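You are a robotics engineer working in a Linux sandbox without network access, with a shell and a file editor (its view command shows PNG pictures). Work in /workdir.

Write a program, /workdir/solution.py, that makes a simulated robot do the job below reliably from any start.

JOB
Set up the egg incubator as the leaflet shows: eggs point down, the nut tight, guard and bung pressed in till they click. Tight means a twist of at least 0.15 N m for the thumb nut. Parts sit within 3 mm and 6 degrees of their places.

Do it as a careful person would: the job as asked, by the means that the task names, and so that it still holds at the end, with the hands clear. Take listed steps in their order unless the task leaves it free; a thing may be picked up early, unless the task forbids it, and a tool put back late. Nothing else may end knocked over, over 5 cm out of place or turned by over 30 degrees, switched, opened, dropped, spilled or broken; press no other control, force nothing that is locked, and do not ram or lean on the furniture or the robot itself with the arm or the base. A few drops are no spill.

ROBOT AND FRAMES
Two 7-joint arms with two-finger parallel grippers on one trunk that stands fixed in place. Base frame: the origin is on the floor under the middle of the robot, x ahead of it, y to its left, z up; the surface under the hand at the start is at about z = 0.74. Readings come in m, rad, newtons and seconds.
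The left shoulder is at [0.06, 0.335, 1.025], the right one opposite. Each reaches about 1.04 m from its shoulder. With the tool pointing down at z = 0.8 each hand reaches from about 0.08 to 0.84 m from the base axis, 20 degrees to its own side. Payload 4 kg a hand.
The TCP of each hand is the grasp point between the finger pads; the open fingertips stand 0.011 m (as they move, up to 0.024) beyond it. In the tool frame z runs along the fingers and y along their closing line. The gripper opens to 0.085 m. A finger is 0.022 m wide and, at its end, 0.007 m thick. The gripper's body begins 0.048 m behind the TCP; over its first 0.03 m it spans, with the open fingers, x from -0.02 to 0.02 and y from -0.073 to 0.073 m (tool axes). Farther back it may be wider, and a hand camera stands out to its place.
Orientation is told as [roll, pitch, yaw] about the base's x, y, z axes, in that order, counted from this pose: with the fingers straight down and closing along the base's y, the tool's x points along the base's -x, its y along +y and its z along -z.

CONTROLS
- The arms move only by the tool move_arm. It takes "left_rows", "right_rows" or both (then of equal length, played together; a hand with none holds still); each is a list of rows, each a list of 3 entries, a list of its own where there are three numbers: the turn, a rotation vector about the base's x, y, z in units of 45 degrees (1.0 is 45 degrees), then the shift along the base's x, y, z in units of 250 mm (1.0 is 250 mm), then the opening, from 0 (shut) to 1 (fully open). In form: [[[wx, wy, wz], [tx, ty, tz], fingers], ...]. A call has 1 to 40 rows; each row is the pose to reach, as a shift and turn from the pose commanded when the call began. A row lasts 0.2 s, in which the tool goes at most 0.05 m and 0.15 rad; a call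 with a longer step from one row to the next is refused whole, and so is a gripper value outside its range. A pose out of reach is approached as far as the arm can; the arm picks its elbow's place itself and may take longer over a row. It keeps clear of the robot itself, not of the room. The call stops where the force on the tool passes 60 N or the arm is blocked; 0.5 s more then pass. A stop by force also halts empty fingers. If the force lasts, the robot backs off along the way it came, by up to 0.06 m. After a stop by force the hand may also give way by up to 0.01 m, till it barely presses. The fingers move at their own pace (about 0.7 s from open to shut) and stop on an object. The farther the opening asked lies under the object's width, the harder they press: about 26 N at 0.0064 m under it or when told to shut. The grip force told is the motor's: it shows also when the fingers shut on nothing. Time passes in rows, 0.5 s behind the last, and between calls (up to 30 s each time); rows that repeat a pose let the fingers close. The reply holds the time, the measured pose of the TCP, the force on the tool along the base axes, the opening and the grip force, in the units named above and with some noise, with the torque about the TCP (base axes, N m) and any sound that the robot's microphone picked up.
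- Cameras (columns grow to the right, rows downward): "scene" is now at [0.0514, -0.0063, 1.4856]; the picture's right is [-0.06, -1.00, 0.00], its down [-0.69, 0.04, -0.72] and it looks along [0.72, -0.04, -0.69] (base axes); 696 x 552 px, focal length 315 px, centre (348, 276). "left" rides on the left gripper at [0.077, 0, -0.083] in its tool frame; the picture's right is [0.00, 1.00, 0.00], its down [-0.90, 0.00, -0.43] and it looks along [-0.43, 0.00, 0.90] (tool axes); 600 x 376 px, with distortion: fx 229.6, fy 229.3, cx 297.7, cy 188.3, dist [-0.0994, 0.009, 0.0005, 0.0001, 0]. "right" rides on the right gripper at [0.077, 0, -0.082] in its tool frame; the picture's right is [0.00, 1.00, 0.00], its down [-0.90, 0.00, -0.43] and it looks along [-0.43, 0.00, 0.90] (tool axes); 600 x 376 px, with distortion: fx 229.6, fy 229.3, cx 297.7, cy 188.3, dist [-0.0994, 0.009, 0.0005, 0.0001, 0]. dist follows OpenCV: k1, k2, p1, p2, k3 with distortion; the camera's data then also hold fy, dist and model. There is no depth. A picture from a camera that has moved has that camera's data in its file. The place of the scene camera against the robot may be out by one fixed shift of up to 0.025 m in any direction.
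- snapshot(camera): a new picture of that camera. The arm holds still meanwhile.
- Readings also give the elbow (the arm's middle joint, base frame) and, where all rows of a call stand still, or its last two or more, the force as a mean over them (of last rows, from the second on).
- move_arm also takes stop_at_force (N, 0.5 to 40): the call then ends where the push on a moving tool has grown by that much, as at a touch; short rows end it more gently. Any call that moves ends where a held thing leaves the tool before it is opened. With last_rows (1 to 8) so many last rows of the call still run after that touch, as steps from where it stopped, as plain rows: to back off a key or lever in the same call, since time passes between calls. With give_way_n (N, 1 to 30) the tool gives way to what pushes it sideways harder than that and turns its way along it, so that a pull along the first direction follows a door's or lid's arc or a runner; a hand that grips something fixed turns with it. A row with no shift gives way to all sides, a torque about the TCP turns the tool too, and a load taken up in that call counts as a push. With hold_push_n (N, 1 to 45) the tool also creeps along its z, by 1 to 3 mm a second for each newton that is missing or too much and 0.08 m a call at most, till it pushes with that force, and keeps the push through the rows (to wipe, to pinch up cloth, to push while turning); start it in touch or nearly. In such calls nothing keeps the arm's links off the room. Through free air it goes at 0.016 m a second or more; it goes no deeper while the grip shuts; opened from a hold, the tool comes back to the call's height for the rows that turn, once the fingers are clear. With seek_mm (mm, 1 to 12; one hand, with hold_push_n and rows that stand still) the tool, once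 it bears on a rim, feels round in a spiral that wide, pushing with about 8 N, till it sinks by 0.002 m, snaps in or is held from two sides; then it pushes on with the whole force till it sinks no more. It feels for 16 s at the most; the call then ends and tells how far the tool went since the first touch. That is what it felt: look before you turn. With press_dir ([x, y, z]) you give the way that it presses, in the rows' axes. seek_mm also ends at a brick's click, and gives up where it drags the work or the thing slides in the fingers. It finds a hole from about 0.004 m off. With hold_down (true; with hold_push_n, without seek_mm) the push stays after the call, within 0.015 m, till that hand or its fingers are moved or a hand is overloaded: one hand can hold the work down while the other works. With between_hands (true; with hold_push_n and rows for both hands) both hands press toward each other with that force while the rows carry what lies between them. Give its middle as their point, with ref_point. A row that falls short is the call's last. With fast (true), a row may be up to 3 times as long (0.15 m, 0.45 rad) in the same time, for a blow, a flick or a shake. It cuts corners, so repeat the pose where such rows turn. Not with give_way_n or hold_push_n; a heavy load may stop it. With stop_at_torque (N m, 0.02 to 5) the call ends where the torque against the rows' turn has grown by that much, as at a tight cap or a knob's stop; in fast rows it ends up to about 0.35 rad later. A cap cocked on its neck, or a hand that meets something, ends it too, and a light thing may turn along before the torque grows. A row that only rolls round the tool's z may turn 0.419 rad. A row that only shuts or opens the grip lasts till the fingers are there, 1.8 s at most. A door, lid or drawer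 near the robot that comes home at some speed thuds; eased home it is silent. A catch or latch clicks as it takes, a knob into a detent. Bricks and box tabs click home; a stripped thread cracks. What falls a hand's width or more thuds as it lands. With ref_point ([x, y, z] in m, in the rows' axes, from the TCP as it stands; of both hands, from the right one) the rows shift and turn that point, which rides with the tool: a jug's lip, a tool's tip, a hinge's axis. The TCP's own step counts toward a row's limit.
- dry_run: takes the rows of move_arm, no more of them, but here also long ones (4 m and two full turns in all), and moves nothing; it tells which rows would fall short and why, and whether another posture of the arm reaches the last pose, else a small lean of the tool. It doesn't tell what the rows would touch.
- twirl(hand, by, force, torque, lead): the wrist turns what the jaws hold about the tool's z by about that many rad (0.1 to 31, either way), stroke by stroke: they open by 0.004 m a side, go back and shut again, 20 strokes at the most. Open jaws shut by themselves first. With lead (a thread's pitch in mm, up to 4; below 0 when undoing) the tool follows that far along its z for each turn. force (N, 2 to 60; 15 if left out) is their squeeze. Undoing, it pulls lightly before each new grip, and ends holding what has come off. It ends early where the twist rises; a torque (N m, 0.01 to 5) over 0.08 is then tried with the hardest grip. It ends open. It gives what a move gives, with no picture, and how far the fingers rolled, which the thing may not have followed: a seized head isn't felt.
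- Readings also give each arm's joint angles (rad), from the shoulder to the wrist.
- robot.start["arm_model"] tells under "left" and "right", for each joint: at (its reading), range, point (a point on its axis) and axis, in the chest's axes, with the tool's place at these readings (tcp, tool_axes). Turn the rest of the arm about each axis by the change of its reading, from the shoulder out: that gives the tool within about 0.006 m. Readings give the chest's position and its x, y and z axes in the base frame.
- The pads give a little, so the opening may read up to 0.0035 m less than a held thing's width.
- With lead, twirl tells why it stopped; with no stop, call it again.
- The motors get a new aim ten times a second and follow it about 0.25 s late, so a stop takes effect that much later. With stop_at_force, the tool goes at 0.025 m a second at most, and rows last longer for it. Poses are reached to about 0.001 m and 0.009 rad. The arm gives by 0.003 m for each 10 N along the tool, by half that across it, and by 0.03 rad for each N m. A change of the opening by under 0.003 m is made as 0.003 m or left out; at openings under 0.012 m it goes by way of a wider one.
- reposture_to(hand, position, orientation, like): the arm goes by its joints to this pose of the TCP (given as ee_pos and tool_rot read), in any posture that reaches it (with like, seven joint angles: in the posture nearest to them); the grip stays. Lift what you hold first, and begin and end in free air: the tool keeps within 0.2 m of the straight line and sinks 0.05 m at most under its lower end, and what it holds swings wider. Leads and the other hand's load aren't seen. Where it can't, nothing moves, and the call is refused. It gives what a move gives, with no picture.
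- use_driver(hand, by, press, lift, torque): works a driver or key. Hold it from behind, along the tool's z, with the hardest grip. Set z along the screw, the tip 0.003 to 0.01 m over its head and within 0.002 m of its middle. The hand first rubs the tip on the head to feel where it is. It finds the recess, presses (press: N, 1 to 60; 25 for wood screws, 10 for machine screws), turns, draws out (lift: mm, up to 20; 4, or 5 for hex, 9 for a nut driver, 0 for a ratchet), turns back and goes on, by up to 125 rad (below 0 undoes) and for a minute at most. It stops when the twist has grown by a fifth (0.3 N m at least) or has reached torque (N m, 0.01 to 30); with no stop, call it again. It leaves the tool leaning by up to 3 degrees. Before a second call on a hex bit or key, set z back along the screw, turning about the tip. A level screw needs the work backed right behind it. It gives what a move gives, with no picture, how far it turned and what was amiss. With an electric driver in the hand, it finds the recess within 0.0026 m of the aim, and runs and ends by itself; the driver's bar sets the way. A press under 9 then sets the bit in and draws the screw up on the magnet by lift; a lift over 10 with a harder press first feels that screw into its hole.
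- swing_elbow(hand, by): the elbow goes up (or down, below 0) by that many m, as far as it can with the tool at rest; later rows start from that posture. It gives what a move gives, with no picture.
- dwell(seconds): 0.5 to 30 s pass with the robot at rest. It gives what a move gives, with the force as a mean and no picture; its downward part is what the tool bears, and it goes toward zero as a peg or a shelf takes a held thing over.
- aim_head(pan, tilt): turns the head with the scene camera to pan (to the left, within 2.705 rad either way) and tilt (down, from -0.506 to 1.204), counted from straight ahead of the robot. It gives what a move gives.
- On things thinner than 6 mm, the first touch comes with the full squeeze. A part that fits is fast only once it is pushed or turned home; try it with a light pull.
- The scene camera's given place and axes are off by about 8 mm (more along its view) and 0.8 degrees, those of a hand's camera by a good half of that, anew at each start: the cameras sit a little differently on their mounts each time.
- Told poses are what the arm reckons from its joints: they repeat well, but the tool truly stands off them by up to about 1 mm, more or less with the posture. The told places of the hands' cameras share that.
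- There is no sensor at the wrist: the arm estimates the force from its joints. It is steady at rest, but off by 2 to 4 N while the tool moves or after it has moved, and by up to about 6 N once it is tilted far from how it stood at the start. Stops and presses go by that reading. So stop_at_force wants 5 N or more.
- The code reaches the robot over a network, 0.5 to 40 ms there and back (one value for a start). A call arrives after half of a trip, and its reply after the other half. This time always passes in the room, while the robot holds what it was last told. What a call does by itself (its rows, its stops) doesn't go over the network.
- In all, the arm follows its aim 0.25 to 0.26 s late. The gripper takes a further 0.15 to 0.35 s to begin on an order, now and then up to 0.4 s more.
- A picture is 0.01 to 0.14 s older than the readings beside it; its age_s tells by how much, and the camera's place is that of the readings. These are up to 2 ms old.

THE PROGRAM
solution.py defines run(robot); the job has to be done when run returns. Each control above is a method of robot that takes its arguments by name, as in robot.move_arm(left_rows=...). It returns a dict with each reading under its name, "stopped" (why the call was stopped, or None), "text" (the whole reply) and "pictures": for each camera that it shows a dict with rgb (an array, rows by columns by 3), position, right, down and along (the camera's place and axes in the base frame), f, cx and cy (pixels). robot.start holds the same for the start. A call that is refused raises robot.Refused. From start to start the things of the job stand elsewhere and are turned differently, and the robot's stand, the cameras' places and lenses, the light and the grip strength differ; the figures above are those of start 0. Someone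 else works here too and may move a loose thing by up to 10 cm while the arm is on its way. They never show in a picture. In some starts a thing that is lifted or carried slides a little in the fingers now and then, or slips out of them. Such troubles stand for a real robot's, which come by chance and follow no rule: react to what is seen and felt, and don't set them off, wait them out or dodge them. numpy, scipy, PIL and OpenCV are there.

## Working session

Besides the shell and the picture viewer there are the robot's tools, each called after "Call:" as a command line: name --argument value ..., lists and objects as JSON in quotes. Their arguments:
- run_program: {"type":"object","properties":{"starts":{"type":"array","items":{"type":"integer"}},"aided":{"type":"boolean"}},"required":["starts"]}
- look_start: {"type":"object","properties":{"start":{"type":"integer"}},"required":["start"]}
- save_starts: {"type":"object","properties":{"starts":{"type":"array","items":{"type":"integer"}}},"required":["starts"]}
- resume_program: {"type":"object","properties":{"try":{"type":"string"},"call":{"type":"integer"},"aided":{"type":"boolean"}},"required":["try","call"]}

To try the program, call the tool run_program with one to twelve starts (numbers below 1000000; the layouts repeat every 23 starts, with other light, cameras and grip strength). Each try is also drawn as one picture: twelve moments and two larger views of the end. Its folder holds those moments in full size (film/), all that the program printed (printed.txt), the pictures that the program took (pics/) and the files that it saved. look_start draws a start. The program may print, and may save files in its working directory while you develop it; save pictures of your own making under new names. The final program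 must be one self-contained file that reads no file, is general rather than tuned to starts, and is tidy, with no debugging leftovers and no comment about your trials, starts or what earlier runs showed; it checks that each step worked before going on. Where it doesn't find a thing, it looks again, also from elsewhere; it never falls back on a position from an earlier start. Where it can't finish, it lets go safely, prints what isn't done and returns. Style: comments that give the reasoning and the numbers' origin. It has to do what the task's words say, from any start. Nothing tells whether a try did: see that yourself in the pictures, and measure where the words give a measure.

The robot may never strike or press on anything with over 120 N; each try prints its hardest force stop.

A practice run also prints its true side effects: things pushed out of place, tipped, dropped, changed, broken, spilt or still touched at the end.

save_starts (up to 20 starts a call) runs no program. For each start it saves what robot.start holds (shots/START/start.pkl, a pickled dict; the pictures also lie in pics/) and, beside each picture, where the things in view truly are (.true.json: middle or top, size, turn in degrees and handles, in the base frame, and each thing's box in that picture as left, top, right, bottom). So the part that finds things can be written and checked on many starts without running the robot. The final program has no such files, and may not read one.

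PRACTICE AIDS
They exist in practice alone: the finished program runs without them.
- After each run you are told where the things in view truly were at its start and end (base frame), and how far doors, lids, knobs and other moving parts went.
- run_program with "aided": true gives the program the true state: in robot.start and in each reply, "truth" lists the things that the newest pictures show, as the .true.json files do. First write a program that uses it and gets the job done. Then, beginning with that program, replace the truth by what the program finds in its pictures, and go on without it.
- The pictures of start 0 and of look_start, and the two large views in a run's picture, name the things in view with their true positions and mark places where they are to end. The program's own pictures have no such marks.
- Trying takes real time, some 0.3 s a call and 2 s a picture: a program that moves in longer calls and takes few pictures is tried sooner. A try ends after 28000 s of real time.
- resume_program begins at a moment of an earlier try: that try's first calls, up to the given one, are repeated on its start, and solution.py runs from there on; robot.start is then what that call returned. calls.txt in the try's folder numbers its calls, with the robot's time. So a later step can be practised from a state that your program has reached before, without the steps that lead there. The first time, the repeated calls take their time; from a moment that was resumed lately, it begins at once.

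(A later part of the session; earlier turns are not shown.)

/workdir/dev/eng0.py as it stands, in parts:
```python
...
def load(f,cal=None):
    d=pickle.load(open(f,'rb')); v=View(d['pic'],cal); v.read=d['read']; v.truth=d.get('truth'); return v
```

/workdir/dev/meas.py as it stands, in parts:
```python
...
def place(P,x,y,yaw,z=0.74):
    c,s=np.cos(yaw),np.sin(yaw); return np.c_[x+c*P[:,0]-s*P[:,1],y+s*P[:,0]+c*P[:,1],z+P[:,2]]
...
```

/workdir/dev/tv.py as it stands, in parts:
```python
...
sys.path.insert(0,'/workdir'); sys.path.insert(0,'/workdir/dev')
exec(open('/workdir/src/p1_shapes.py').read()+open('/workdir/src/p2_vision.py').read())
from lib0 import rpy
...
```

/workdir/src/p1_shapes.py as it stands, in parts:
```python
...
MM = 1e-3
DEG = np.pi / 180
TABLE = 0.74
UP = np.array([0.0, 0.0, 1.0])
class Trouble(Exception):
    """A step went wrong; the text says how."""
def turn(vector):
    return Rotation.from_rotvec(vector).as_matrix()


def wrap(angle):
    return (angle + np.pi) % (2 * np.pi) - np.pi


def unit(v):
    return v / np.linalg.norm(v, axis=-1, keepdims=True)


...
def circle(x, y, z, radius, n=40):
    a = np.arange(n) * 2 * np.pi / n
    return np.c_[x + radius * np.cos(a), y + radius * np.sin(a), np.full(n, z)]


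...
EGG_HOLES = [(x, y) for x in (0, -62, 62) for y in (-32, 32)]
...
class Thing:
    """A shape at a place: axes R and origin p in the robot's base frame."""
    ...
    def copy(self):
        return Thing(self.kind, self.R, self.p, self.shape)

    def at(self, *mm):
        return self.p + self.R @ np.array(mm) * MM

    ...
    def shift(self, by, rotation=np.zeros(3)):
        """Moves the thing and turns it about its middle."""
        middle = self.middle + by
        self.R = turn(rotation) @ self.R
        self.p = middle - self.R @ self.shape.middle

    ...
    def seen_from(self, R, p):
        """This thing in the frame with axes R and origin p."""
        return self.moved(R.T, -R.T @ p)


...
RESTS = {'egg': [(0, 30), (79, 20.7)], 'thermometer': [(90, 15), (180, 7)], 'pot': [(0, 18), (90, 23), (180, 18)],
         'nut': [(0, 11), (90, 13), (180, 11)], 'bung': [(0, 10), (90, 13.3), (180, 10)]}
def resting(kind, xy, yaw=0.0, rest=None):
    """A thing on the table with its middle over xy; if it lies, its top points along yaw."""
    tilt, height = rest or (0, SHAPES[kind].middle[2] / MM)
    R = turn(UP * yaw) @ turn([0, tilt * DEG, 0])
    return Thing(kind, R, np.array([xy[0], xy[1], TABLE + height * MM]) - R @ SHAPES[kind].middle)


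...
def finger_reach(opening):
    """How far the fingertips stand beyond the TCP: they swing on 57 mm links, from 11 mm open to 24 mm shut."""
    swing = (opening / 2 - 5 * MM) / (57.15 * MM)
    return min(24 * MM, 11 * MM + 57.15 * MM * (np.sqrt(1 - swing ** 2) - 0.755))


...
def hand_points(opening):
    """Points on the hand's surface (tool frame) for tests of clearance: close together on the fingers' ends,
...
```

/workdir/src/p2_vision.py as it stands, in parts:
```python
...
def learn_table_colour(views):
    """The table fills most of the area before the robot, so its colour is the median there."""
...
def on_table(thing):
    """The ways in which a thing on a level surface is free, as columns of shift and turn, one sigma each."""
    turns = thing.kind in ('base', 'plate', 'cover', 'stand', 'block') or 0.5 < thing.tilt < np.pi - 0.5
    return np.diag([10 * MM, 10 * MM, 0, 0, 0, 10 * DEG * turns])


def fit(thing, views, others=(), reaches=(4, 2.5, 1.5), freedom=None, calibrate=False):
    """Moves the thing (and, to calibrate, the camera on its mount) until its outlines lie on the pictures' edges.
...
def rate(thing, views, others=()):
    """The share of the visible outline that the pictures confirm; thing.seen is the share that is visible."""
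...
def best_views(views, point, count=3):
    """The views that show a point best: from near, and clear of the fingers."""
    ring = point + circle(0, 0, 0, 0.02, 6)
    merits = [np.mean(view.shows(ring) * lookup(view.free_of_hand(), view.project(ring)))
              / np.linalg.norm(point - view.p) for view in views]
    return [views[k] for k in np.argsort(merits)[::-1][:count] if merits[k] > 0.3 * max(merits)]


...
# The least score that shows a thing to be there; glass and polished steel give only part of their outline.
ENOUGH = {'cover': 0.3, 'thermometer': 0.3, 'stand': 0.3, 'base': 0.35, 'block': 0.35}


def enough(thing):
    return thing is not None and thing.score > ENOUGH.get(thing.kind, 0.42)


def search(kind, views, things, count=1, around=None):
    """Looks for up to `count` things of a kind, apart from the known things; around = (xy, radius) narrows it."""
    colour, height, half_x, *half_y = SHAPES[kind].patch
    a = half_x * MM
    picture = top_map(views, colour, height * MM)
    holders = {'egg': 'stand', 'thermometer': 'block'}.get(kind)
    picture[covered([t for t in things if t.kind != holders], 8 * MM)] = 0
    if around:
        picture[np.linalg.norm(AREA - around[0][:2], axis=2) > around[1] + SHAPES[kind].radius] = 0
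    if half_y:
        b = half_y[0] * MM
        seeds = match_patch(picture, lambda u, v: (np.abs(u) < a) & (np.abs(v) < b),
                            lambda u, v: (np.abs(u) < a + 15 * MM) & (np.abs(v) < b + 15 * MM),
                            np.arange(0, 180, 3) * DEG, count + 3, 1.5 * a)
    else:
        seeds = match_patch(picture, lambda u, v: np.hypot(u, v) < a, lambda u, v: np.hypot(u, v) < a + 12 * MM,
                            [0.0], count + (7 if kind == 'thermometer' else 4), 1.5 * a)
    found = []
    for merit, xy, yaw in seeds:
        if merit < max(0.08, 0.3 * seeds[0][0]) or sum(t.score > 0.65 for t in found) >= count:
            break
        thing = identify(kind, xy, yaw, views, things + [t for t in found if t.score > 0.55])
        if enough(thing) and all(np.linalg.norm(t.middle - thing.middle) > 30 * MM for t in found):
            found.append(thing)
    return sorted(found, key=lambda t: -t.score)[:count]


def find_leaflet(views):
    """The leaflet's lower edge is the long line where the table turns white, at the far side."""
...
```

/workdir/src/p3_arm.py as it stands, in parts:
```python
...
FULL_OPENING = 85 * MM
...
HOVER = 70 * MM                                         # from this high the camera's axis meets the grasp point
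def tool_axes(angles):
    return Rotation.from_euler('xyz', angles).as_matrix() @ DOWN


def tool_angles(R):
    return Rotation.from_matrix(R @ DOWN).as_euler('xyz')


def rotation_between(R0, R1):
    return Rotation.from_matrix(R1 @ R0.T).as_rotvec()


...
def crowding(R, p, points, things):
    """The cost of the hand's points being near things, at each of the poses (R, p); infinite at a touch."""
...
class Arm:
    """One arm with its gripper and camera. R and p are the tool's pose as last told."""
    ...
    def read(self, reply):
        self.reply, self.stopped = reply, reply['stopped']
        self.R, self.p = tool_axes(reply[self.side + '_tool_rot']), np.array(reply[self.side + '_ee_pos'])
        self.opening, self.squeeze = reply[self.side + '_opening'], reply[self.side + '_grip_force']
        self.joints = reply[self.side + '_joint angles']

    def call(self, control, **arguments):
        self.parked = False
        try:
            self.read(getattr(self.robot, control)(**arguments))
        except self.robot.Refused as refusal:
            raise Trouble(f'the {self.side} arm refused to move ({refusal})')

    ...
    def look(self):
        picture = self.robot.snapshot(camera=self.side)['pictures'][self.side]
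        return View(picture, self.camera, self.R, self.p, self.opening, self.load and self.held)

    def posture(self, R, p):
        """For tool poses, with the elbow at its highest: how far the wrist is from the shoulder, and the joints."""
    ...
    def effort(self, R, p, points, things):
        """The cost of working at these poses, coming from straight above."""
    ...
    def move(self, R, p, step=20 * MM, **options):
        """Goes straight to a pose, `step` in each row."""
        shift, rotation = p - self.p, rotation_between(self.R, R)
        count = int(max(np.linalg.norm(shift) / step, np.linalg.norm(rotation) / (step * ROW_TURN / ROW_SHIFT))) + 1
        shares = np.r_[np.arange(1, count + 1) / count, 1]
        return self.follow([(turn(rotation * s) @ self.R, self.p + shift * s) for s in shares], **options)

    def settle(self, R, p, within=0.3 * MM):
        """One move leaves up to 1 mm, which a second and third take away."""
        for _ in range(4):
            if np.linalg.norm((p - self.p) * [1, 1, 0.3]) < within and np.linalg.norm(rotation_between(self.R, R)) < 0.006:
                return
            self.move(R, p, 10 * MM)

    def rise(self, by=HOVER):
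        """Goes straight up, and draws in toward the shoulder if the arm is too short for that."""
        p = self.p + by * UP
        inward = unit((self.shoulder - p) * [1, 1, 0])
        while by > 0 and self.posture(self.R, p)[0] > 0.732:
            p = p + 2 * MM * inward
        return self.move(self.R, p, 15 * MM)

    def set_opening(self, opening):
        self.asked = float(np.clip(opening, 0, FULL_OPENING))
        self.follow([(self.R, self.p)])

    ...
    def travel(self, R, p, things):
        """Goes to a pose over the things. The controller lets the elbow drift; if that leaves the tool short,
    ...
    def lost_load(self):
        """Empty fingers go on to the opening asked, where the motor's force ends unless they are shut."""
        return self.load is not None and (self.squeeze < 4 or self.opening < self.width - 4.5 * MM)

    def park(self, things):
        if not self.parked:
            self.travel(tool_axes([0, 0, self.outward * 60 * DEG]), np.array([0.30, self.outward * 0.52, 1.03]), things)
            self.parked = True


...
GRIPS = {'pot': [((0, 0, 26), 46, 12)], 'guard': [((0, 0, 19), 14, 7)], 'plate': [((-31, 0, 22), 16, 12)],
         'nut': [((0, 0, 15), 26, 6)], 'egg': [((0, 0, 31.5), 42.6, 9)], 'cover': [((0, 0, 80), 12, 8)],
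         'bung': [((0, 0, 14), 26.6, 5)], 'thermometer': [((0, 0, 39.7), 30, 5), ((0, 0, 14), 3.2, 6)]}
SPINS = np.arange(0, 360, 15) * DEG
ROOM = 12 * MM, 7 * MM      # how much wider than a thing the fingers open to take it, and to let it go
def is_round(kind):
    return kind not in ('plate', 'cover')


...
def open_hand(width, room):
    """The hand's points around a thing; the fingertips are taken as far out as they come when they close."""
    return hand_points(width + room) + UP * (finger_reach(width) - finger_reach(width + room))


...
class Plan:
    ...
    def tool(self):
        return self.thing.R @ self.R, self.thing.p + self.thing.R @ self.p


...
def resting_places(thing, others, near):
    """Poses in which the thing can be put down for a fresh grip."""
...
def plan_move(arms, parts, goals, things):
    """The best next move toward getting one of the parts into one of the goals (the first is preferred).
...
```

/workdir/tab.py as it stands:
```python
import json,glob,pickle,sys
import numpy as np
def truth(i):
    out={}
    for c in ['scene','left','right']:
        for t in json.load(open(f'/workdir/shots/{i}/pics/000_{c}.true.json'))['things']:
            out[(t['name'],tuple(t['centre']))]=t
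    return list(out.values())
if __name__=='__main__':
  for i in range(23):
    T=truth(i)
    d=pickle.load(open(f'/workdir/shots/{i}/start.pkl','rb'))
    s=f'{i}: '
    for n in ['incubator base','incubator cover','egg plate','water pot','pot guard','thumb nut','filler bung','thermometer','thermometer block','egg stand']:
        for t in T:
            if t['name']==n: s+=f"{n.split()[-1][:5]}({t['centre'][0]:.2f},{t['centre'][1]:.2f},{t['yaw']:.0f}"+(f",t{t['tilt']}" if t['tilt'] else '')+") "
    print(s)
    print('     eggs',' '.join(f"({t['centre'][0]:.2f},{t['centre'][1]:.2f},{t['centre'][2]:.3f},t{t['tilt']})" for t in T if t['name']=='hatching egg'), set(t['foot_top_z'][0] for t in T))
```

```bash
cd /workdir && cat > src/p4_job.py <<'EOF'


# ---------------------------------------------------------------------------------------------------------------
# The job
# ---------------------------------------------------------------------------------------------------------------

PARTS = {'plate': 1, 'cover': 1, 'stand': 1, 'pot': 1, 'guard': 1, 'nut': 1, 'bung': 1, 'egg': 6, 'block': 1,
         'thermometer': 1}

# For each part (mm): what holds it; where on that its foot ends; from how far above that place it can meet its
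# holder; and how far above it the fingers let go (guard, nut and bung rest there, the thermometer slides on).
SEATS = {'pot': ('base', [(-100, 0, 22)], 8, 0),
         'guard': ('pot', [(0, 0, 30)], 6, 2),
         'plate': ('base', [(30, 0, 42)], 22, 0),
         'nut': ('base', [(61, 0, 48)], 16, 7),
         'egg': ('plate', [(x, y, -9) for x, y in EGG_HOLES], 15, 0),
         'cover': ('base', [(0, 0, 44)], 7, 0),
         'bung': ('cover', [(-100, 0, 62)], 6, 2),
         'thermometer': ('cover', [(95, 0, 35)], 33, 8)}

# From 0.23 m up a picture spans some 0.5 by 0.3 m, so these spots cover the table within reach twice over.
SURVEY = {'right': [(0.39, -0.45), (0.62, -0.55), (0.70, -0.33), (0.63, -0.12), (0.39, -0.13)],
          'left': [(0.41, 0.36), (0.68, 0.33), (0.63, 0.10), (0.39, 0.10)]}

TIGHT = 0.22        # N m: the 0.15 asked for, and half as much again for the error of the wrist's estimate
THREAD_PITCH = 1    # mm, of an M6 stud


class Seat(Thing):
    """A part's place in the incubator, which goes along with its holder."""

    def __init__(self, kind, holder, place, reluctance=0):
        super().__init__(kind, holder.R, holder.at(*place))
        self.holder, self.place, self.reluctance = holder, place, reluctance
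        self.entry, self.proud = SEATS[kind][2] * MM, SEATS[kind][3] * MM

    def renewed(self):
        return Seat(self.kind, self.holder, self.place)

    def released(self):
        return Thing(self.kind, self.R, self.p + self.proud * UP)

    def holds(self, part, proud=0):
        """Whether the part is here, with a margin on the 3 mm and 6 degrees asked for."""
        off = part.middle - self.middle - proud * UP
        angle = part.tilt if is_round(part.kind) else np.linalg.norm(rotation_between(self.R, part.R))
        return np.hypot(*off[:2]) < 2.5 * MM and abs(off[2]) < 2.5 * MM and angle < 4.5 * DEG


def loose(shift, rise, tilt, spin=0):
    """A freedom for fit: sigmas (mm and degrees) along and about the base's axes."""
    return np.diag([shift * MM, shift * MM, rise * MM, tilt * DEG, tilt * DEG, spin * DEG])


class Job:
    def __init__(self, robot):
        self.arms = [Arm(robot, side) for side in ('right', 'left')]
        self.things = []        # all that is known to be on the table or in the incubator, but not what is held
        self.built = []         # the base and the parts that are in place

    # ---- Finding things

    def go(self, arm, R, p):
        for other in self.arms:
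            if other is not arm:
                other.park(self.things)
        arm.travel(R, p, self.things)
        if arm.lost_load():
            raise Trouble(f'the {arm.load.kind} slipped out of the fingers')

    def view_from(self, arm, xy, height, twist):
        """A picture from above xy, or from as near as the arm gets; twist 0 has the camera on the far side."""
        away = np.asarray(xy)[:2] - arm.shoulder[:2]
        R = tool_axes([0, 0, np.arctan2(away[1], away[0]) + np.pi - arm.outward * twist * DEG])
        for distance in np.arange(max(np.linalg.norm(away), 0.33), 0.3, -0.01):
            p = np.r_[arm.shoulder[:2] + distance * unit(away), TABLE + height]
            if arm.posture(R, p)[0] < 0.712 and crowding(R[None], p[None], hand_points(FULL_OPENING), self.things) < 0.2:
                break
        if not arm.load:
            arm.asked = FULL_OPENING
        self.go(arm, R, p)
        return arm.look()

    def nearer_arm(self, point):
        return min(self.arms, key=lambda arm: np.linalg.norm(point - arm.shoulder) + 0.1 * arm.parked - bool(arm.load))

    def sweep(self, arm, twist):
        return [self.view_from(arm, xy, 0.23, twist) for xy in SURVEY[arm.side]]

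    def calibrate(self, arm):
        """Sweeps the table and learns how the camera really sits, from close pictures of the base from three sides."""
        for twist in (145, 90, 30):
            views = self.sweep(arm, twist)
            arm.camera.mount = np.zeros(6)
            learn_table_colour(views)
            self.things = self.things or find_leaflet(views)
            for base in search('base', views, [], least=0.05):
                close = [self.view_from(arm, base.p, 0.13, side) for side in (140, 50, -40)]
                if fit(base, close + best_views(views, base.middle, 2), reaches=(14, 10, 6, 4, 2.5, 1.5),
                       calibrate=True) > 0.65:
                    arm.camera.calibrated = True
                    return base, views + close
        raise Trouble('the base is nowhere to be seen')

    def missing(self):
        return {kind: count - len(self.all(kind)) for kind, count in PARTS.items() if len(self.all(kind)) < count}

    def all(self, kind):
        return [thing for thing in self.things if thing.kind == kind]

    def search_missing(self, views, around=None):
        for kind, count in self.missing().items():
            self.things += search(kind, views, self.things, count, around)

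    def survey(self):
        views = []
        for arm in self.arms:
            base, seen = self.calibrate(arm)
            views += seen
        self.built, self.things = [base], [base] + find_leaflet(views)
        self.search_missing(views)
        if set(self.missing()) & set(SEATS):
            self.search_table(views, 20)

    def search_table(self, views, twist):
        for arm in sorted(self.arms, key=lambda arm: arm.parked):
            if set(self.missing()) & set(SEATS):
                views = views + self.sweep(arm, twist)
                self.search_missing(views)

    def still_there(self, thing, views, freedom=None):
        """Fits the thing anew, and tells whether it is within a few millimetres of where it was."""
        trial = thing.copy()
        fit(trial, views, [t for t in self.things if t is not thing], (6, 4, 2.5, 1.5), freedom)
        if not enough(trial) or np.linalg.norm(trial.middle - thing.middle) > 6 * MM:
            return False
        thing.R, thing.p, thing.score = trial.R, trial.p, trial.score
        return True

    def look_around(self, point):
        """After a surprise: checks what lies round a point, forgets what has gone, and looks for what is missing."""
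        arm, views = self.nearer_arm(point), []
        for twist in (110, 0, -110):
            views.append(self.view_from(arm, point, 0.2, twist))
            if len(views) < 2:
                continue
            for thing in [t for t in self.things if t.shape.outlines and t not in self.built]:
                rate(thing, views, self.things)
                if thing.seen > 0.25 and np.linalg.norm(thing.middle - point) < 0.25 \
                        and not self.still_there(thing, best_views(views, thing.middle)):
                    self.things.remove(thing)
            self.follow_base(views)
            self.search_missing(views, (point, 0.3))
            if not set(self.missing()) & set(SEATS):
                return
        self.search_table(views, 145)

    def follow_base(self, views):
        """If the base has been moved, what is built into it has gone along."""
        base = self.built[0]
        rate(base, views, self.things)
        if base.seen > 0.15 and not self.still_there(base, views):
            for found in search('base', views, []):
                found = min((found, found.moved(np.eye(3), 0 * UP)), key=lambda t: abs(wrap(t.yaw - base.yaw)))
                for part in self.built[::-1]:
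                    moved = part.seen_from(base.R, base.p).moved(found.R, found.p)
                    part.R, part.p = moved.R, moved.p

    # ---- Taking, carrying and setting down

    def take(self, plan):
        arm, part = plan.arm, plan.thing
        arm.asked = plan.width + plan.room
        R, p = plan.tool()
        self.go(arm, R, p + HOVER * UP)
        views = [arm.look()]
        if not self.still_there(part, views):
            raise Trouble(f'the {part.kind} is not where it was')
        R, p = plan.tool()
        arm.move(R, p + 0.7 * HOVER * UP)
        if not arm.move(R, p, 5 * MM, stop_at_force=10):
            raise Trouble(f'the fingers met something on their way to the {part.kind}')
        # The second picture shows the part still between the fingers, and with the first it gives its height too.
        views.append(arm.look())
        if not self.still_there(part.copy_among(self.things), views[1:]):
            raise Trouble(f'the {part.kind} is not between the fingers')
        self.still_there(part, views, on_table(part) + loose(0, 1, 0))
        arm.settle(*plan.tool(), within=0.5 * MM)
        arm.width, arm.grasp = plan.width, plan.centre
        # Asking 3.5 mm less than an egg's width is the lightest grip there is; 6.5 mm less gives the full force.
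        arm.set_opening(plan.width - (3.5 if part.kind == 'egg' else 6.5) * MM)
        arm.load = part.seen_from(arm.R, arm.p)
        arm.load.p[1] -= (arm.load.p + arm.load.R @ arm.grasp)[1]       # the fingers have centred it
        self.things.remove(part)
        if arm.lost_load() or arm.opening > plan.width + 3.5 * MM:
            raise Trouble(f'the fingers did not close on the {part.kind}')
        arm.rise()

    def look_at_load(self, arm):
        """Takes a picture, and measures in it whether the load has slid or turned between the fingers."""
        if arm.lost_load():
            raise Trouble(f'the {arm.load.kind} slipped out of the fingers')
        view = arm.look()
        held = view.held
        # The pads leave it free in their own plane; a round part can also turn about its axis.
        spin = 3 * DEG * (held.kind == 'plate')
        turns = np.c_[arm.R[:, 0] * 0.5 * DEG, arm.R[:, 1] * 4 * DEG, held.R[:, 2] * (spin + 0.5 * DEG)]
        lever = held.middle - (held.p + held.R @ arm.grasp)
        freedom = np.block([[arm.R * [3 * MM, 0.3 * MM, 3 * MM], np.cross(turns.T, lever).T], [np.zeros((3, 3)), turns]])
        before = rate(held, [view], self.things)
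        trials = [held.copy() for _ in range(3)]
        for trial, slid in zip(trials, (0, 5 * MM, 10 * MM)):
            trial.shift(-slid * UP)
            view.held = trial
            fit(trial, [view], self.things, (6, 4, 2.5, 1.5), freedom)
            if trial.score > 0.8:
                break
        best = max(trials, key=lambda t: t.score)
        view.held = best if best.score > before + 0.04 else held
        arm.load = view.held.seen_from(arm.R, arm.p)
        return view

    def spun_for(self, arm, goal):
        """The turn about its own axis with which the load goes most easily into the goal's pose, and that cost."""
        spins = turn(np.outer(SPINS if is_round(goal.kind) else [0], UP))
        R = goal.R @ spins @ arm.load.R.T
        cost = arm.effort(R, goal.p - R @ arm.load.p, open_hand(arm.width, ROOM[1]), self.things)
        return spins[np.argmin(cost)], cost.min()

    def tool_for(self, arm, goal, spin, above=0):
        R = goal.R @ spin @ arm.load.R.T
        return R, goal.p + above * UP - R @ arm.load.p

    def let_go(self, arm):
        """Opens the fingers just enough to free the load, and returns it as a thing on the table."""
        part, arm.load = arm.held, None
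        arm.set_opening(arm.width + ROOM[1])
        self.things.append(part)
        return part

    def rest(self, arm, place):
        """Puts the load down on the table, for a fresh grip."""
        spin, _ = self.spun_for(arm, place)
        self.go(arm, *self.tool_for(arm, place, spin, HOVER))
        self.look_at_load(arm)
        arm.move(*self.tool_for(arm, place, spin, 20 * MM))
        arm.move(*self.tool_for(arm, place, spin, 4 * MM), 4 * MM, stop_at_force=6)
        arm.move(*self.tool_for(arm, place, spin, -1 * MM), 1 * MM, stop_at_force=5)
        part = self.let_go(arm)
        part.R, part.p = place.R, place.p
        arm.rise()

    def set_aside(self, arm):
        """Puts the load down wherever it can rest."""
        places = resting_places(arm.held, self.things, arm.p)
        self.rest(arm, min(places, key=lambda place: self.spun_for(arm, place)[1]))

    def measure_holder(self, seat, views):
        """Each posture of the arm has its own error of about 1 mm, so the holder is measured from this one."""
        holder = seat.holder
        if not self.still_there(holder, views, loose(3, 1, 0, 0 if is_round(holder.kind) else 1)):
            raise Trouble(f'the {holder.kind} is not where it was')
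        return seat.renewed()

    def insert(self, arm, seat):
        """Lowers the load into its seat, lets go, and returns the part as it is then seen."""
        spin, cost = self.spun_for(arm, seat.released())
        if not np.isfinite(cost):
            raise Trouble(f'the {seat.kind} cannot be brought in with this grip')
        self.go(arm, *self.tool_for(arm, seat, spin, HOVER))
        views = [self.look_at_load(arm)]
        seat = self.measure_holder(seat, views)
        clear = seat.entry + 4 * MM
        arm.move(*self.tool_for(arm, seat, spin, clear + 4 * MM))
        # If the part lands on a rim, it is lifted and tried a little aside, in widening rings; nothing is dragged.
        stride = (2.2 if seat.kind == 'thermometer' else 0.9) * MM
        for k, aside in enumerate(np.vstack([np.zeros((2, 3)), circle(0, 0, 0, stride, 6), circle(0, 0, 0, 2 * stride, 10)])):
            if k < 2:
                views.append(self.look_at_load(arm))
                seat = self.measure_holder(seat, views)
            R, p = self.tool_for(arm, seat, spin)
            arm.settle(R, p + aside + clear * UP)
            if self.lower(arm, R, p + aside, seat):
                break
            arm.move(R, p + aside + clear * UP, 5 * MM)
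        else:
            raise Trouble(f'the {seat.kind} does not go in')
        part = self.let_go(arm)
        part.R, part.p = seat.R, seat.p + seat.proud * UP * (seat.kind != 'thermometer')
        views = [arm.look()]
        arm.rise()
        return self.inspect(part, seat, views + [arm.look()])

    def lower(self, arm, R, p, seat):
        """Goes down till the load is in or bears on something; tells whether it is in."""
        if arm.lost_load():
            raise Trouble(f'the {seat.kind} slipped out of the fingers')
        # A stop takes 0.25 s and the arm's stiffness is 3.3 N/mm, so rows of 1 and 2 mm add 4 and 8 N to it.
        gentle = seat.kind in ('egg', 'thermometer')
        end = p + (seat.proud - (1 if gentle else 3) * MM) * UP
        for _ in range(2):
            arm.move(R, end, (1 if gentle else 2) * MM, stop_at_force=5 if gentle else 7)
            if arm.p[2] - p[2] < seat.proud + 2.5 * MM:
                return True
            if arm.reply[arm.side + '_force'][2] > 4:
                break
        return False

    def inspect(self, part, seat, views):
        """Measures a part that has been set in; the holder is measured in the same pictures, so errors cancel."""
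        seat = self.measure_holder(seat, views)
        spin = 0 if is_round(part.kind) else 2
        fit(part, views, self.things, (6, 4, 2.5, 1.5), loose(3, 2, 5 if part.kind == 'egg' else 1.5, spin))
        return part, seat

    def install(self, kind):
        """Brings one part of this kind to a free seat, and goes on till it is seen to sit there."""
        holder, places, _, proud = SEATS[kind]
        holder = next(thing for thing in self.built if thing.kind == holder)
        problem = f'the {kind} was not found'
        for _ in range(10):
            # The middle holes of the plate come first, while there is room for the fingers beside them.
            seats = [Seat(kind, holder, place, 3 * (place[0] != 0 and kind == 'egg')) for place in places]
            seats = [seat for seat in seats if not any(t.kind == kind and t.distance(seat.middle) < 0 for t in self.built)]
            parts = [part for part in self.all(kind) if part not in self.built]
            if not parts:
                self.search_table([], np.random.uniform(-140, 140))
                continue
            plan = plan_move(self.arms, parts, seats, self.things)
            arm = plan.arm
            try:
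                self.take(plan)
                if not isinstance(plan.goal, Seat):
                    self.rest(arm, plan.goal)
                    continue
                part, seat = self.insert(arm, plan.goal)
                if enough(part) and seat.holds(part, seat.proud * (kind != 'thermometer')):
                    self.built.append(part)
                    return part, seat
                problem = f'the {kind} does not sit right'
                if not enough(part):
                    self.things.remove(part)
                    raise Trouble(problem)
            except Trouble as trouble:
                problem = str(trouble)
                print(f'Trying again: {problem}.')
                self.recover(arm, plan.thing)
        raise Trouble(problem)

    def recover(self, arm, part):
        """Empties the hand, and takes stock of what lies round the place where things went wrong."""
        point = arm.held.middle if arm.load else part.middle
        if arm.load and (arm.lost_load() or arm.opening > arm.width + 3.5 * MM):
            arm.load = None
            arm.set_opening(max(arm.opening, arm.width) + ROOM[1])
        arm.rise(np.clip(TABLE + 0.16 - arm.p[2], 0, HOVER))
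        self.look_around(point)
        if arm.load:
            self.set_aside(arm)

    # ---- Pressing and turning

    def stand_over(self, part, height, opening, pitches):
        """The best arm and tool pose that has the middle of the fingertips on the part's axis at this height."""
        R = tool_axes([[0, pitch * DEG, spin] for pitch in pitches for spin in SPINS])
        # Leaning fingers touch with the lower edge of their 22 mm wide ends.
        p = part.at(0, 0, height) - R[..., 2] * finger_reach(opening) + R[..., 0] * 11 * MM * np.sign(R[:, 2:, 0].round(2))
        others = [thing for thing in self.things if thing is not part]
        cost = np.array([arm.effort(R, p, hand_points(opening), others) + 0.3 * arm.parked
                         + 10 * (1 + R[:, 2, 2]) for arm in self.arms])
        k, best = np.unravel_index(np.argmin(cost), cost.shape)
        if not np.isfinite(cost[k, best]):
            raise Trouble(f'neither hand reaches the {part.kind}')
        return self.arms[k], R[best], p[best] - part.p

    def come_over(self, part, height, opening, pitches):
        """Brings a hand to hover over a part in the incubator; returns it with the pose to go down to."""
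        for _ in range(3):
            arm, R, offset = self.stand_over(part, height, opening, pitches)
            arm.asked = opening + ROOM[0]
            self.go(arm, R, part.p + offset + HOVER * UP)
            if self.still_there(part, [arm.look()], loose(3, 0, 0)):
                return arm, R, part.p + offset
            self.look_around(part.middle)
        raise Trouble(f'the {part.kind} is not where it was put')

    def press_home(self, kind):
        """Sets a push fit in, and presses on its top with shut fingers till it clicks."""
        part, seat = self.install(kind)
        for force in (25, 33, 42):
            arm, R, p = self.come_over(part, part.shape.high[2] / MM, 0, (0, 8, -8, 16, -16, 24, -24))
            arm.set_opening(0)
            arm.move(R, p + 10 * MM * UP)
            arm.settle(R, p + 4 * MM * UP, 0.5 * MM)
            arm.move(R, p - (force / 3.3 + 8) * MM * UP, 1 * MM, stop_at_force=force)
            clicked = any(sound in arm.reply['text'] for sound in ('snap', 'click'))
            arm.move(R, p + 10 * MM * UP, 5 * MM)
            arm.rise(HOVER - 10 * MM)
            if clicked:
                part.p = part.p - seat.proud * UP
                return
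        raise Trouble(f'the {kind} did not click')

    def fasten_nut(self):
        nut, seat = self.install('nut')
        (_, _, height), width, depth = GRIPS['nut'][0]
        arm, R, p = self.come_over(nut, height - depth, width * MM, [0])
        arm.move(R, p + 25 * MM * UP)
        arm.move(R, p, 4 * MM, stop_at_force=10)
        arm.settle(R, p)
        # The nut has some 7 turns to go; a call of 12 rad takes five strokes.
        for _ in range(9):
            arm.call('twirl', hand=arm.side, by=12, lead=THREAD_PITCH, torque=TIGHT)
            if arm.stopped:
                break
        tight = 'torque asked for' in (arm.stopped or '')
        arm.asked = arm.opening
        arm.rise()
        nut.p = seat.p
        nut, seat = self.inspect(nut, seat, [arm.look()])
        if not (tight and seat.holds(nut)):
            raise Trouble('the nut is not tight')

    def finish(self):
        """Leaves the hands empty and clear of the work."""
        for arm in self.arms:
            try:
                if arm.load and not arm.lost_load():
                    self.set_aside(arm)
                arm.load = None
                arm.park(self.things)
            except Trouble as trouble:
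                print(f'Could not tidy up: {trouble}.')


def run(robot):
    job = Job(robot)
    steps = [('finding the parts', job.survey),
             ('the pot', lambda: job.install('pot')),
             ('the guard', lambda: job.press_home('guard')),
             ('the egg plate', lambda: job.install('plate')),
             ('the thumb nut', job.fasten_nut),
             *[(f'egg {n}', lambda: job.install('egg')) for n in range(1, 7)],
             ('the cover', lambda: job.install('cover')),
             ('the bung', lambda: job.press_home('bung')),
             ('the thermometer', lambda: job.install('thermometer'))]
    for k, (_, step) in enumerate(steps):
        try:
            step()
        except Trouble as trouble:
            print(f'Stopped: {trouble}. Not done: {", ".join(name for name, _ in steps[k:])}.')
            break
    else:
        print('The incubator is set up.')
    job.finish()
EOF
python3 - <<'EOF'
s=open('/workdir/src/p4_job.py').read()
s=s.replace("self.still_there(part.copy_among(self.things), views[1:])","self.refitted(part, views[1:])")
s=s.replace('''    def still_there(self, thing, views, freedom=None):
        """Fits the thing anew, and tells whether it is within a few millimetres of where it was."""
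        trial = thing.copy()
        fit(trial, views, [t for t in self.things if t is not thing], (6, 4, 2.5, 1.5), freedom)
        if not enough(trial) or np.linalg.norm(trial.middle - thing.middle) > 6 * MM:
            return False
        thing.R, thing.p, thing.score = trial.R, trial.p, trial.score
        return True
''','''    def refitted(self, thing, views, freedom=None):
        """The thing as these views show it, or None if it isn't within a few millimetres of where it was."""
        trial = thing.copy()
        fit(trial, views, [t for t in self.things if t is not thing], (6, 4, 2.5, 1.5), freedom)
        return trial if enough(trial) and np.linalg.norm(trial.middle - thing.middle) < 6 * MM else None

    def still_there(self, thing, views, freedom=None):
        """Tells whether the views show the thing where it was, and if so takes its exact place from them."""
        trial = self.refitted(thing, views, freedom)
        if trial:
            thing.R, thing.p, thing.score = trial.R, trial.p, trial.score
        return trial is not None
''')
open('/workdir/src/p4_job.py','w').write(s)
s=open('/workdir/src/p2_vision.py').read()
s=s.replace("def search(kind, views, things, count=1, around=None):","def search(kind, views, things, count=1, around=None, least=None):")
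s=s.replace("        if enough(thing) and all(","        if enough(thing, least) and all(")
s=s.replace("""def enough(thing):
    return thing is not None and thing.score > ENOUGH.get(thing.kind, 0.42)""","""def enough(thing, least=None):
    return thing is not None and thing.score > (least or ENOUGH.get(thing.kind, 0.42))""")
s=s.replace("'thermometer': 0.3,","'thermometer': 0.42,")
open('/workdir/src/p2_vision.py','w').write(s)
EOF
cat > build.sh <<'EOF'
#!/bin/bash
# build.sh [dev]  -> solution.py
cd /workdir
cat src/p1_shapes.py src/p2_vision.py src/p3_arm.py src/p4_job.py > solution.py
if [ "$1" = dev ]; then cat src/dev_hooks.py >> solution.py; fi
python3 -m py_compile solution.py && wc -l solution.py
EOF
chmod +x build.sh
cat > dev/tp.py <<'EOF'
# offline planner test on the true layouts
import sys,time,pickle,json
sys.path.insert(0,'/workdir'); 
exec(''.join(open(f'/workdir/src/{n}.py').read() for n in('p1_shapes','p2_vision','p3_arm','p4_job')))
from tab import truth
NAME={'incubator base':'base','water pot':'pot','egg plate':'plate','hatching egg':'egg','incubator cover':'cover','thermometer':'thermometer','pot guard':'guard','thumb nut':'nut','filler bung':'bung','egg stand':'stand','thermometer block':'block','leaflet':'leaflet'}
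def world(i):
    out=[]
    for t in truth(i):
        k=NAME[t['name']]; c=np.array(t['centre'])
        if k=='leaflet': out.append(Thing(k,turn(UP*(t['yaw']+90)*DEG)@turn([0,24*DEG,0]),[c[0]-.0965,c[1],TABLE])); continue
        if t['tilt']>45 and t['tilt']<135:
            x=resting(k,c,(t['yaw']+LY)*DEG,RESTS[k][1 if k=='egg' else 0])
            if k=='thermometer': x.shift(x.R[:,2]*.0162)
        elif t['tilt']>135: x=resting(k,c,0,RESTS[k][-1])
        else: x=Thing(k,turn(UP*t['yaw']*DEG),[c[0],c[1],t['foot_top_z'][0]])
        out.append(x)
    return out
class Rob: 
    class Refused(Exception): pass
LY=int(sys.argv[1])
for i in map(int,sys.argv[2:]):
    r=Rob(); r.start=pickle.load(open(f'/workdir/shots/{i}/start.pkl','rb'))
    job=Job(r); job.things=world(i); job.built=job.all('base'); s=f'{i}:'; t0=time.time()
    try:
      for kind in ['pot','guard','plate','nut']+['egg']*6+['cover','bung','thermometer']:
        holder=next(t for t in job.built if t.kind==SEATS[kind][0])
        for n in range(4):
            seats=[Seat(kind,holder,pl,3*(pl[0]!=0 and kind=='egg')) for pl in SEATS[kind][1]]
            seats=[x for x in seats if not any(t.kind==kind and t.distance(x.middle)<0 for t in job.built)]
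            parts=[p for p in job.all(kind) if p not in job.built]
            if not parts: s+=f' {kind}?'; break
            pl=plan_move(job.arms,parts,seats,job.things)
            s+=f" {kind[:3]}{pl.arm.side[0].upper()}{pl.cost:.0f}"+(f"/{pl.pitch/DEG:.0f}" if abs(pl.pitch)>.01 else '')+('n' if pl.room<.01 else '')
            pl.thing.R,pl.thing.p=pl.goal.R,pl.goal.p
            if isinstance(pl.goal,Seat): job.built.append(pl.thing); break
            s+=f'>t{pl.goal.tilt/DEG:.0f}'
        if kind=='nut': a,R,p=job.stand_over(pl.thing,9,.026,[0]); s+=f'[{a.side[0]}]'
        if kind in('guard','bung'): a,R,p=job.stand_over(pl.thing,pl.thing.shape.high[2]/MM,0,(0,8,-8,16,-16,24,-24)); s+=f'[{tool_angles(R)[1]/DEG:.0f}]'
    except Trouble as e: s+=' FAIL '+str(e)
    print(s,f'{time.time()-t0:.0f}s',flush=True)
EOF
./build.sh; python3 -c "
exec(open('/workdir/solution.py').read()); print(len(hand_points(.05)))"; python3 dev/tp.py 0 0 8 15
```

```text
1558 solution.py
494
0: potL1 guaL1[0] plaR0 nutR1/7[r] eggR2 eggR2 eggR5/7 eggR5/15 eggR6/15 eggR10/7 covL0 bunL2[0] theR11/82>t90 theL7/-45 8s
8: potR1/7 guaL2/15[0] plaR0/-7 nutR0[r] eggR7/-45 eggR11/-52 eggR4 eggR4 eggR5/-7 eggR8/-22 covL1 bunR2/7[0] theR12/98>t90 theR8/-45 8s
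15: potR3/15 guaR1[0] plaR0/-7 nutL1/7[r] eggR3/7 eggR2 eggR4 eggR5/7 eggR6/7 eggR8/15 covL1/22 bunR2[8] theR15/120>t90 theR7/-45 5s
```

```bash
cd /workdir && wc -l src/*.py && python3 - <<'EOF'
s=open('/workdir/src/p4_job.py').read()
a=s.index('def run(robot):')
s=s[:a].rstrip('\n')+'''

    def steps(self):
        return [('finding the parts', self.survey),
                ('the pot', lambda: self.install('pot')),
                ('the guard', lambda: self.press_home('guard')),
                ('the egg plate', lambda: self.install('plate')),
                ('the thumb nut', self.fasten_nut),
                *[(f'egg {n}', lambda: self.install('egg')) for n in range(1, 7)],
                ('the cover', lambda: self.install('cover')),
                ('the bung', lambda: self.press_home('bung')),
                ('the thermometer', lambda: self.install('thermometer'))]


def run(robot):
    job = Job(robot)
    steps = job.steps()
    for k, (_, step) in enumerate(steps):
        try:
            step()
        except Trouble as trouble:
            print(f'Stopped: {trouble}. Not done: {", ".join(name for name, _ in steps[k:])}.')
            break
    else:
        print('The incubator is set up.')
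    job.finish()
'''
open('/workdir/src/p4_job.py','w').write(s)
EOF
cat > src/dev_hooks.py <<'EOF'


# ======================= development hooks (never in the final file) =======================
import pickle, time, traceback, base64, zlib
RESUME = None
ONLY = None
_NAME={'incubator base':'base','water pot':'pot','egg plate':'plate','hatching egg':'egg','incubator cover':'cover','thermometer':'thermometer','pot guard':'guard','thumb nut':'nut','filler bung':'bung','egg stand':'stand','thermometer block':'block','leaflet':'leaflet'}
_H={'base':32,'pot':18,'plate':17,'egg':27.7,'cover':44,'thermometer':23.5,'guard':12.5,'nut':11,'bung':10,'stand':15,'block':15,'leaflet':0}
class D: n=0; t=0; truth=[]; all={}; views=[]; job=None; f=None; t0=time.time()
def log(*a):
    if D.f is None: D.f=open('log.txt','a')
    D.f.write(f'{D.n:4d} {D.t:6.1f} '+' '.join(str(x) for x in a)+'\n'); D.f.flush()
def f1(v,k=1e3,d=1): return '('+','.join(f'{x*k:.{d}f}' for x in v)+')'
def cmp(t,T=None):
    if t is None: return 'None'
    c=[x for x in (D.truth if T is None else T) if _NAME.get(x['name'])==t.kind]; b=t.at(0,0,_H[t.kind])
    s=f'{t.kind}:{t.score:.2f}{f1(t.p)} t{t.tilt/DEG:.1f}'
    if not c: return s
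    x=min(c,key=lambda x:np.linalg.norm(x['centre']-b))
    s+=f" err{f1(b-x['centre'],d=1)} T{x['tilt']}"
    if t.kind in('base','plate','cover','stand'): s+=f" dy{wrap(t.yaw-x['yaw']*DEG)/DEG:.1f}"
    return s
def dump(t): return None if t is None else (t.kind,t.R.copy(),t.p.copy(),t.score)
class Spy:
    def __init__(s,r): s.r=r; s.start=r.start; s.Refused=r.Refused
    def __getattr__(s,name):
        def call(**kw):
            try: rep=getattr(s.r,name)(**kw)
            except s.r.Refused as e: log('REFUSED',name,e); D.n+=1; raise
            D.n+=1; D.t=rep.get('t',D.t)
            if rep.get('truth') is not None and name=='snapshot':
                D.truth=rep['truth']
                for x in D.truth: D.all[tuple(x['centre'])]=x
            if name!='snapshot':
                h=kw.get('hand') or ('left' if 'left_rows' in kw else 'right')
                snd=[l for l in rep['text'].split('\n') if not l.startswith(('left_','right_','chest','head','t:','left joints','right joints','stopped'))]
                o={k:v for k,v in kw.items() if 'rows' not in k and k!='hand'}
                log('   .',name[:5],h[0],len(kw.get(h+'_rows',[])),o or '',f1(rep[h+'_ee_pos']),f1(rep[h+'_tool_rot'],1/DEG),'F',f1(rep[h+'_force'],1),'op',round(rep[h+'_opening']*1e3,1),rep[h+'_grip_force'],
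                    'q',f1(rep[h+'_joint angles'],1) if len(kw.get(h+'_rows',[]))>7 and 'stop_at_force' not in kw else '', ('M'+f1(rep[h+'_moment'],1,2)) if name=='twirl' else '',(rep['stopped'] or '')[:110],snd or '')
            return rep
        return call
def wrapm(cls,name,after):
    old=getattr(cls,name)
    def new(self,*a,**k):
        r=old(self,*a,**k); after(self,r,*a,**k); return r
    setattr(cls,name,new)
def _look(arm,v):
    v.n=D.n
    D.views.append(dict(n=D.n,side=arm.side,R=arm.R,p=arm.p,opening=arm.opening,held=dump(v.held),cam=arm.camera.__dict__,things=[dump(t) for t in D.job.things],truth=D.truth))
    log('look',arm.side)
wrapm(Arm,'look',_look)
_ref=Job.refitted
def refitted(self,thing,views,freedom=None):
    r=_ref(self,thing,views,freedom)
    log('refit',[v.n for v in views],cmp(r) if r else 'LOST '+cmp(thing)+f' rate {rate(thing.copy(),views,[t for t in self.things if t is not thing]):.2f}','moved',f1(r.middle-thing.middle) if r else ''); return r
Job.refitted=refitted
_lal=Job.look_at_load
def look_at_load(self,arm):
    a=arm.load; v=_lal(self,arm); b=arm.load
    log('load',cmp(v.held),'slid',f1(b.middle-a.middle),f1(rotation_between(a.R,b.R),1/DEG)); return v
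Job.look_at_load=look_at_load
wrapm(Job,'inspect',lambda s,r,*a:log('inspect',cmp(r[0]),'off seat',f1(r[0].middle-r[1].middle),'dyaw',round(wrap(r[0].yaw-r[1].yaw)/DEG,1)))
wrapm(Job,'calibrate',lambda s,r,arm:log('calib',arm.side,cmp(r[0]),f1(arm.camera.mount)))
def _all(s,*a): 
    for t in s.things: log('   thing',cmp(t,list(D.all.values())))
wrapm(Job,'survey',_all); wrapm(Job,'look_around',_all)
_pm=plan_move
def plan_move(*a):
    t=time.process_time(); p=_pm(*a); log('PLAN',p.thing.kind,f1(p.thing.p),p.arm.side,f'cost {p.cost:.1f} pitch {p.pitch/DEG:.0f} w {p.width*1e3:.0f} room {p.room*1e3:.0f}',type(p.goal).__name__,f1(p.goal.p),f't{p.goal.tilt/DEG:.0f}',f'{time.process_time()-t:.1f}s'); return p
_print=print
def print(*a): log('PRINT',*a); _print(*a)
def _state(job,k):
    return dict(k=k,n=D.n,things=[dump(t) for t in job.things],built=[job.things.index(t) for t in job.built],arms=[dict(cam=dict(a.camera.__dict__),asked=a.asked,parked=a.parked) for a in job.arms])
def run(robot):
    job=D.job=Job(Spy(robot)); k0=0; states=[]
    if RESUME:
        st=pickle.loads(zlib.decompress(base64.b64decode(RESUME))); k0=st['k']; D.n=st['n']
        job.things=[Thing(*t[:3]) for t in st['things']]; job.built=[job.things[i] for i in st['built']]
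        for a,x in zip(job.arms,st['arms']): a.camera.__dict__.update(x['cam']); a.asked=x['asked']; a.parked=x['parked']
    steps=job.steps()
    try:
        for k,(name,step) in enumerate(steps):
            if k<k0: continue
            if ONLY and k>=ONLY: break
            states.append(_state(job,k)); log('STEP',k,name,f'cpu {time.process_time():.0f} real {time.time()-D.t0:.0f}')
            try: step()
            except Trouble as e: print('Stopped:',e,'at',name); break
            finally: pickle.dump(dict(views=D.views,states=states),open('dev.pkl','wb'))
        else: print('done',f'sim {D.t:.0f} cpu {time.process_time():.0f} real {time.time()-D.t0:.0f}')
        states.append(_state(job,k+1)); job.finish()
    except Exception: print(traceback.format_exc())
    pickle.dump(dict(views=D.views,states=states),open('dev.pkl','wb'))
EOF
./build.sh dev; python3 - <<'EOF'
exec(open('/workdir/solution.py').read())
import pickle
st=pickle.load(open('/workdir/shots/0/start.pkl','rb'))
class R_: start=st
for side in('left','right'):
    a=Arm(R_,side); m=st['arm_model'][side]
    def fk(q):
        T=np.eye(3); t=np.zeros(3)
        for ax,pt,d in zip(m['axis'],m['point'],np.array(q)-m['at']):
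            Ri=turn(np.array(ax)*d); ti=np.array(pt)-Ri@pt; t=T@ti+t; T=T@Ri
        return T@np.array(m['tool_axes']).T, T@m['tcp']+t+st['chest position']
    R=tool_axes([0.1,-0.4,1.9]); p=np.array([.5,.1*a.outward,.9])
    _,heading,upper,elbow,roll,bend,twist=a.posture(R,p)
    for sg in(1,-1):
        like=[-a.outward*heading,upper,0,elbow,sg*a.outward*roll,bend,-a.outward*twist]
        R2,p2=fk(like); print(side,sg,np.round(like,2),(p2-p).round(3),rotation_between(R,R2).round(3))
EOF
```

```text
  293 src/p1_shapes.py
  433 src/p2_vision.py
  373 src/p3_arm.py
  459 src/p4_job.py
 1558 total
1653 solution.py
left 1 [0.59 0.86 0.   1.09 0.16 1.57 0.6 ] [-0.001 -0.006 -0.   ] [0. 0. 0.]
left -1 [ 0.59  0.86  0.    1.09 -0.16  1.57  0.6 ] [-0.055 -0.087 -0.   ] [-0.242  0.162  0.116]
right 1 [ 0.25  0.67  0.    1.47 -0.42  1.17 -1.27] [0.002 0.006 0.   ] [ 0.  0. -0.]
right -1 [ 0.25  0.67  0.    1.47  0.42  1.17 -1.27] [ 0.06  -0.221 -0.   ] [-0.689 -0.177  0.457]
```

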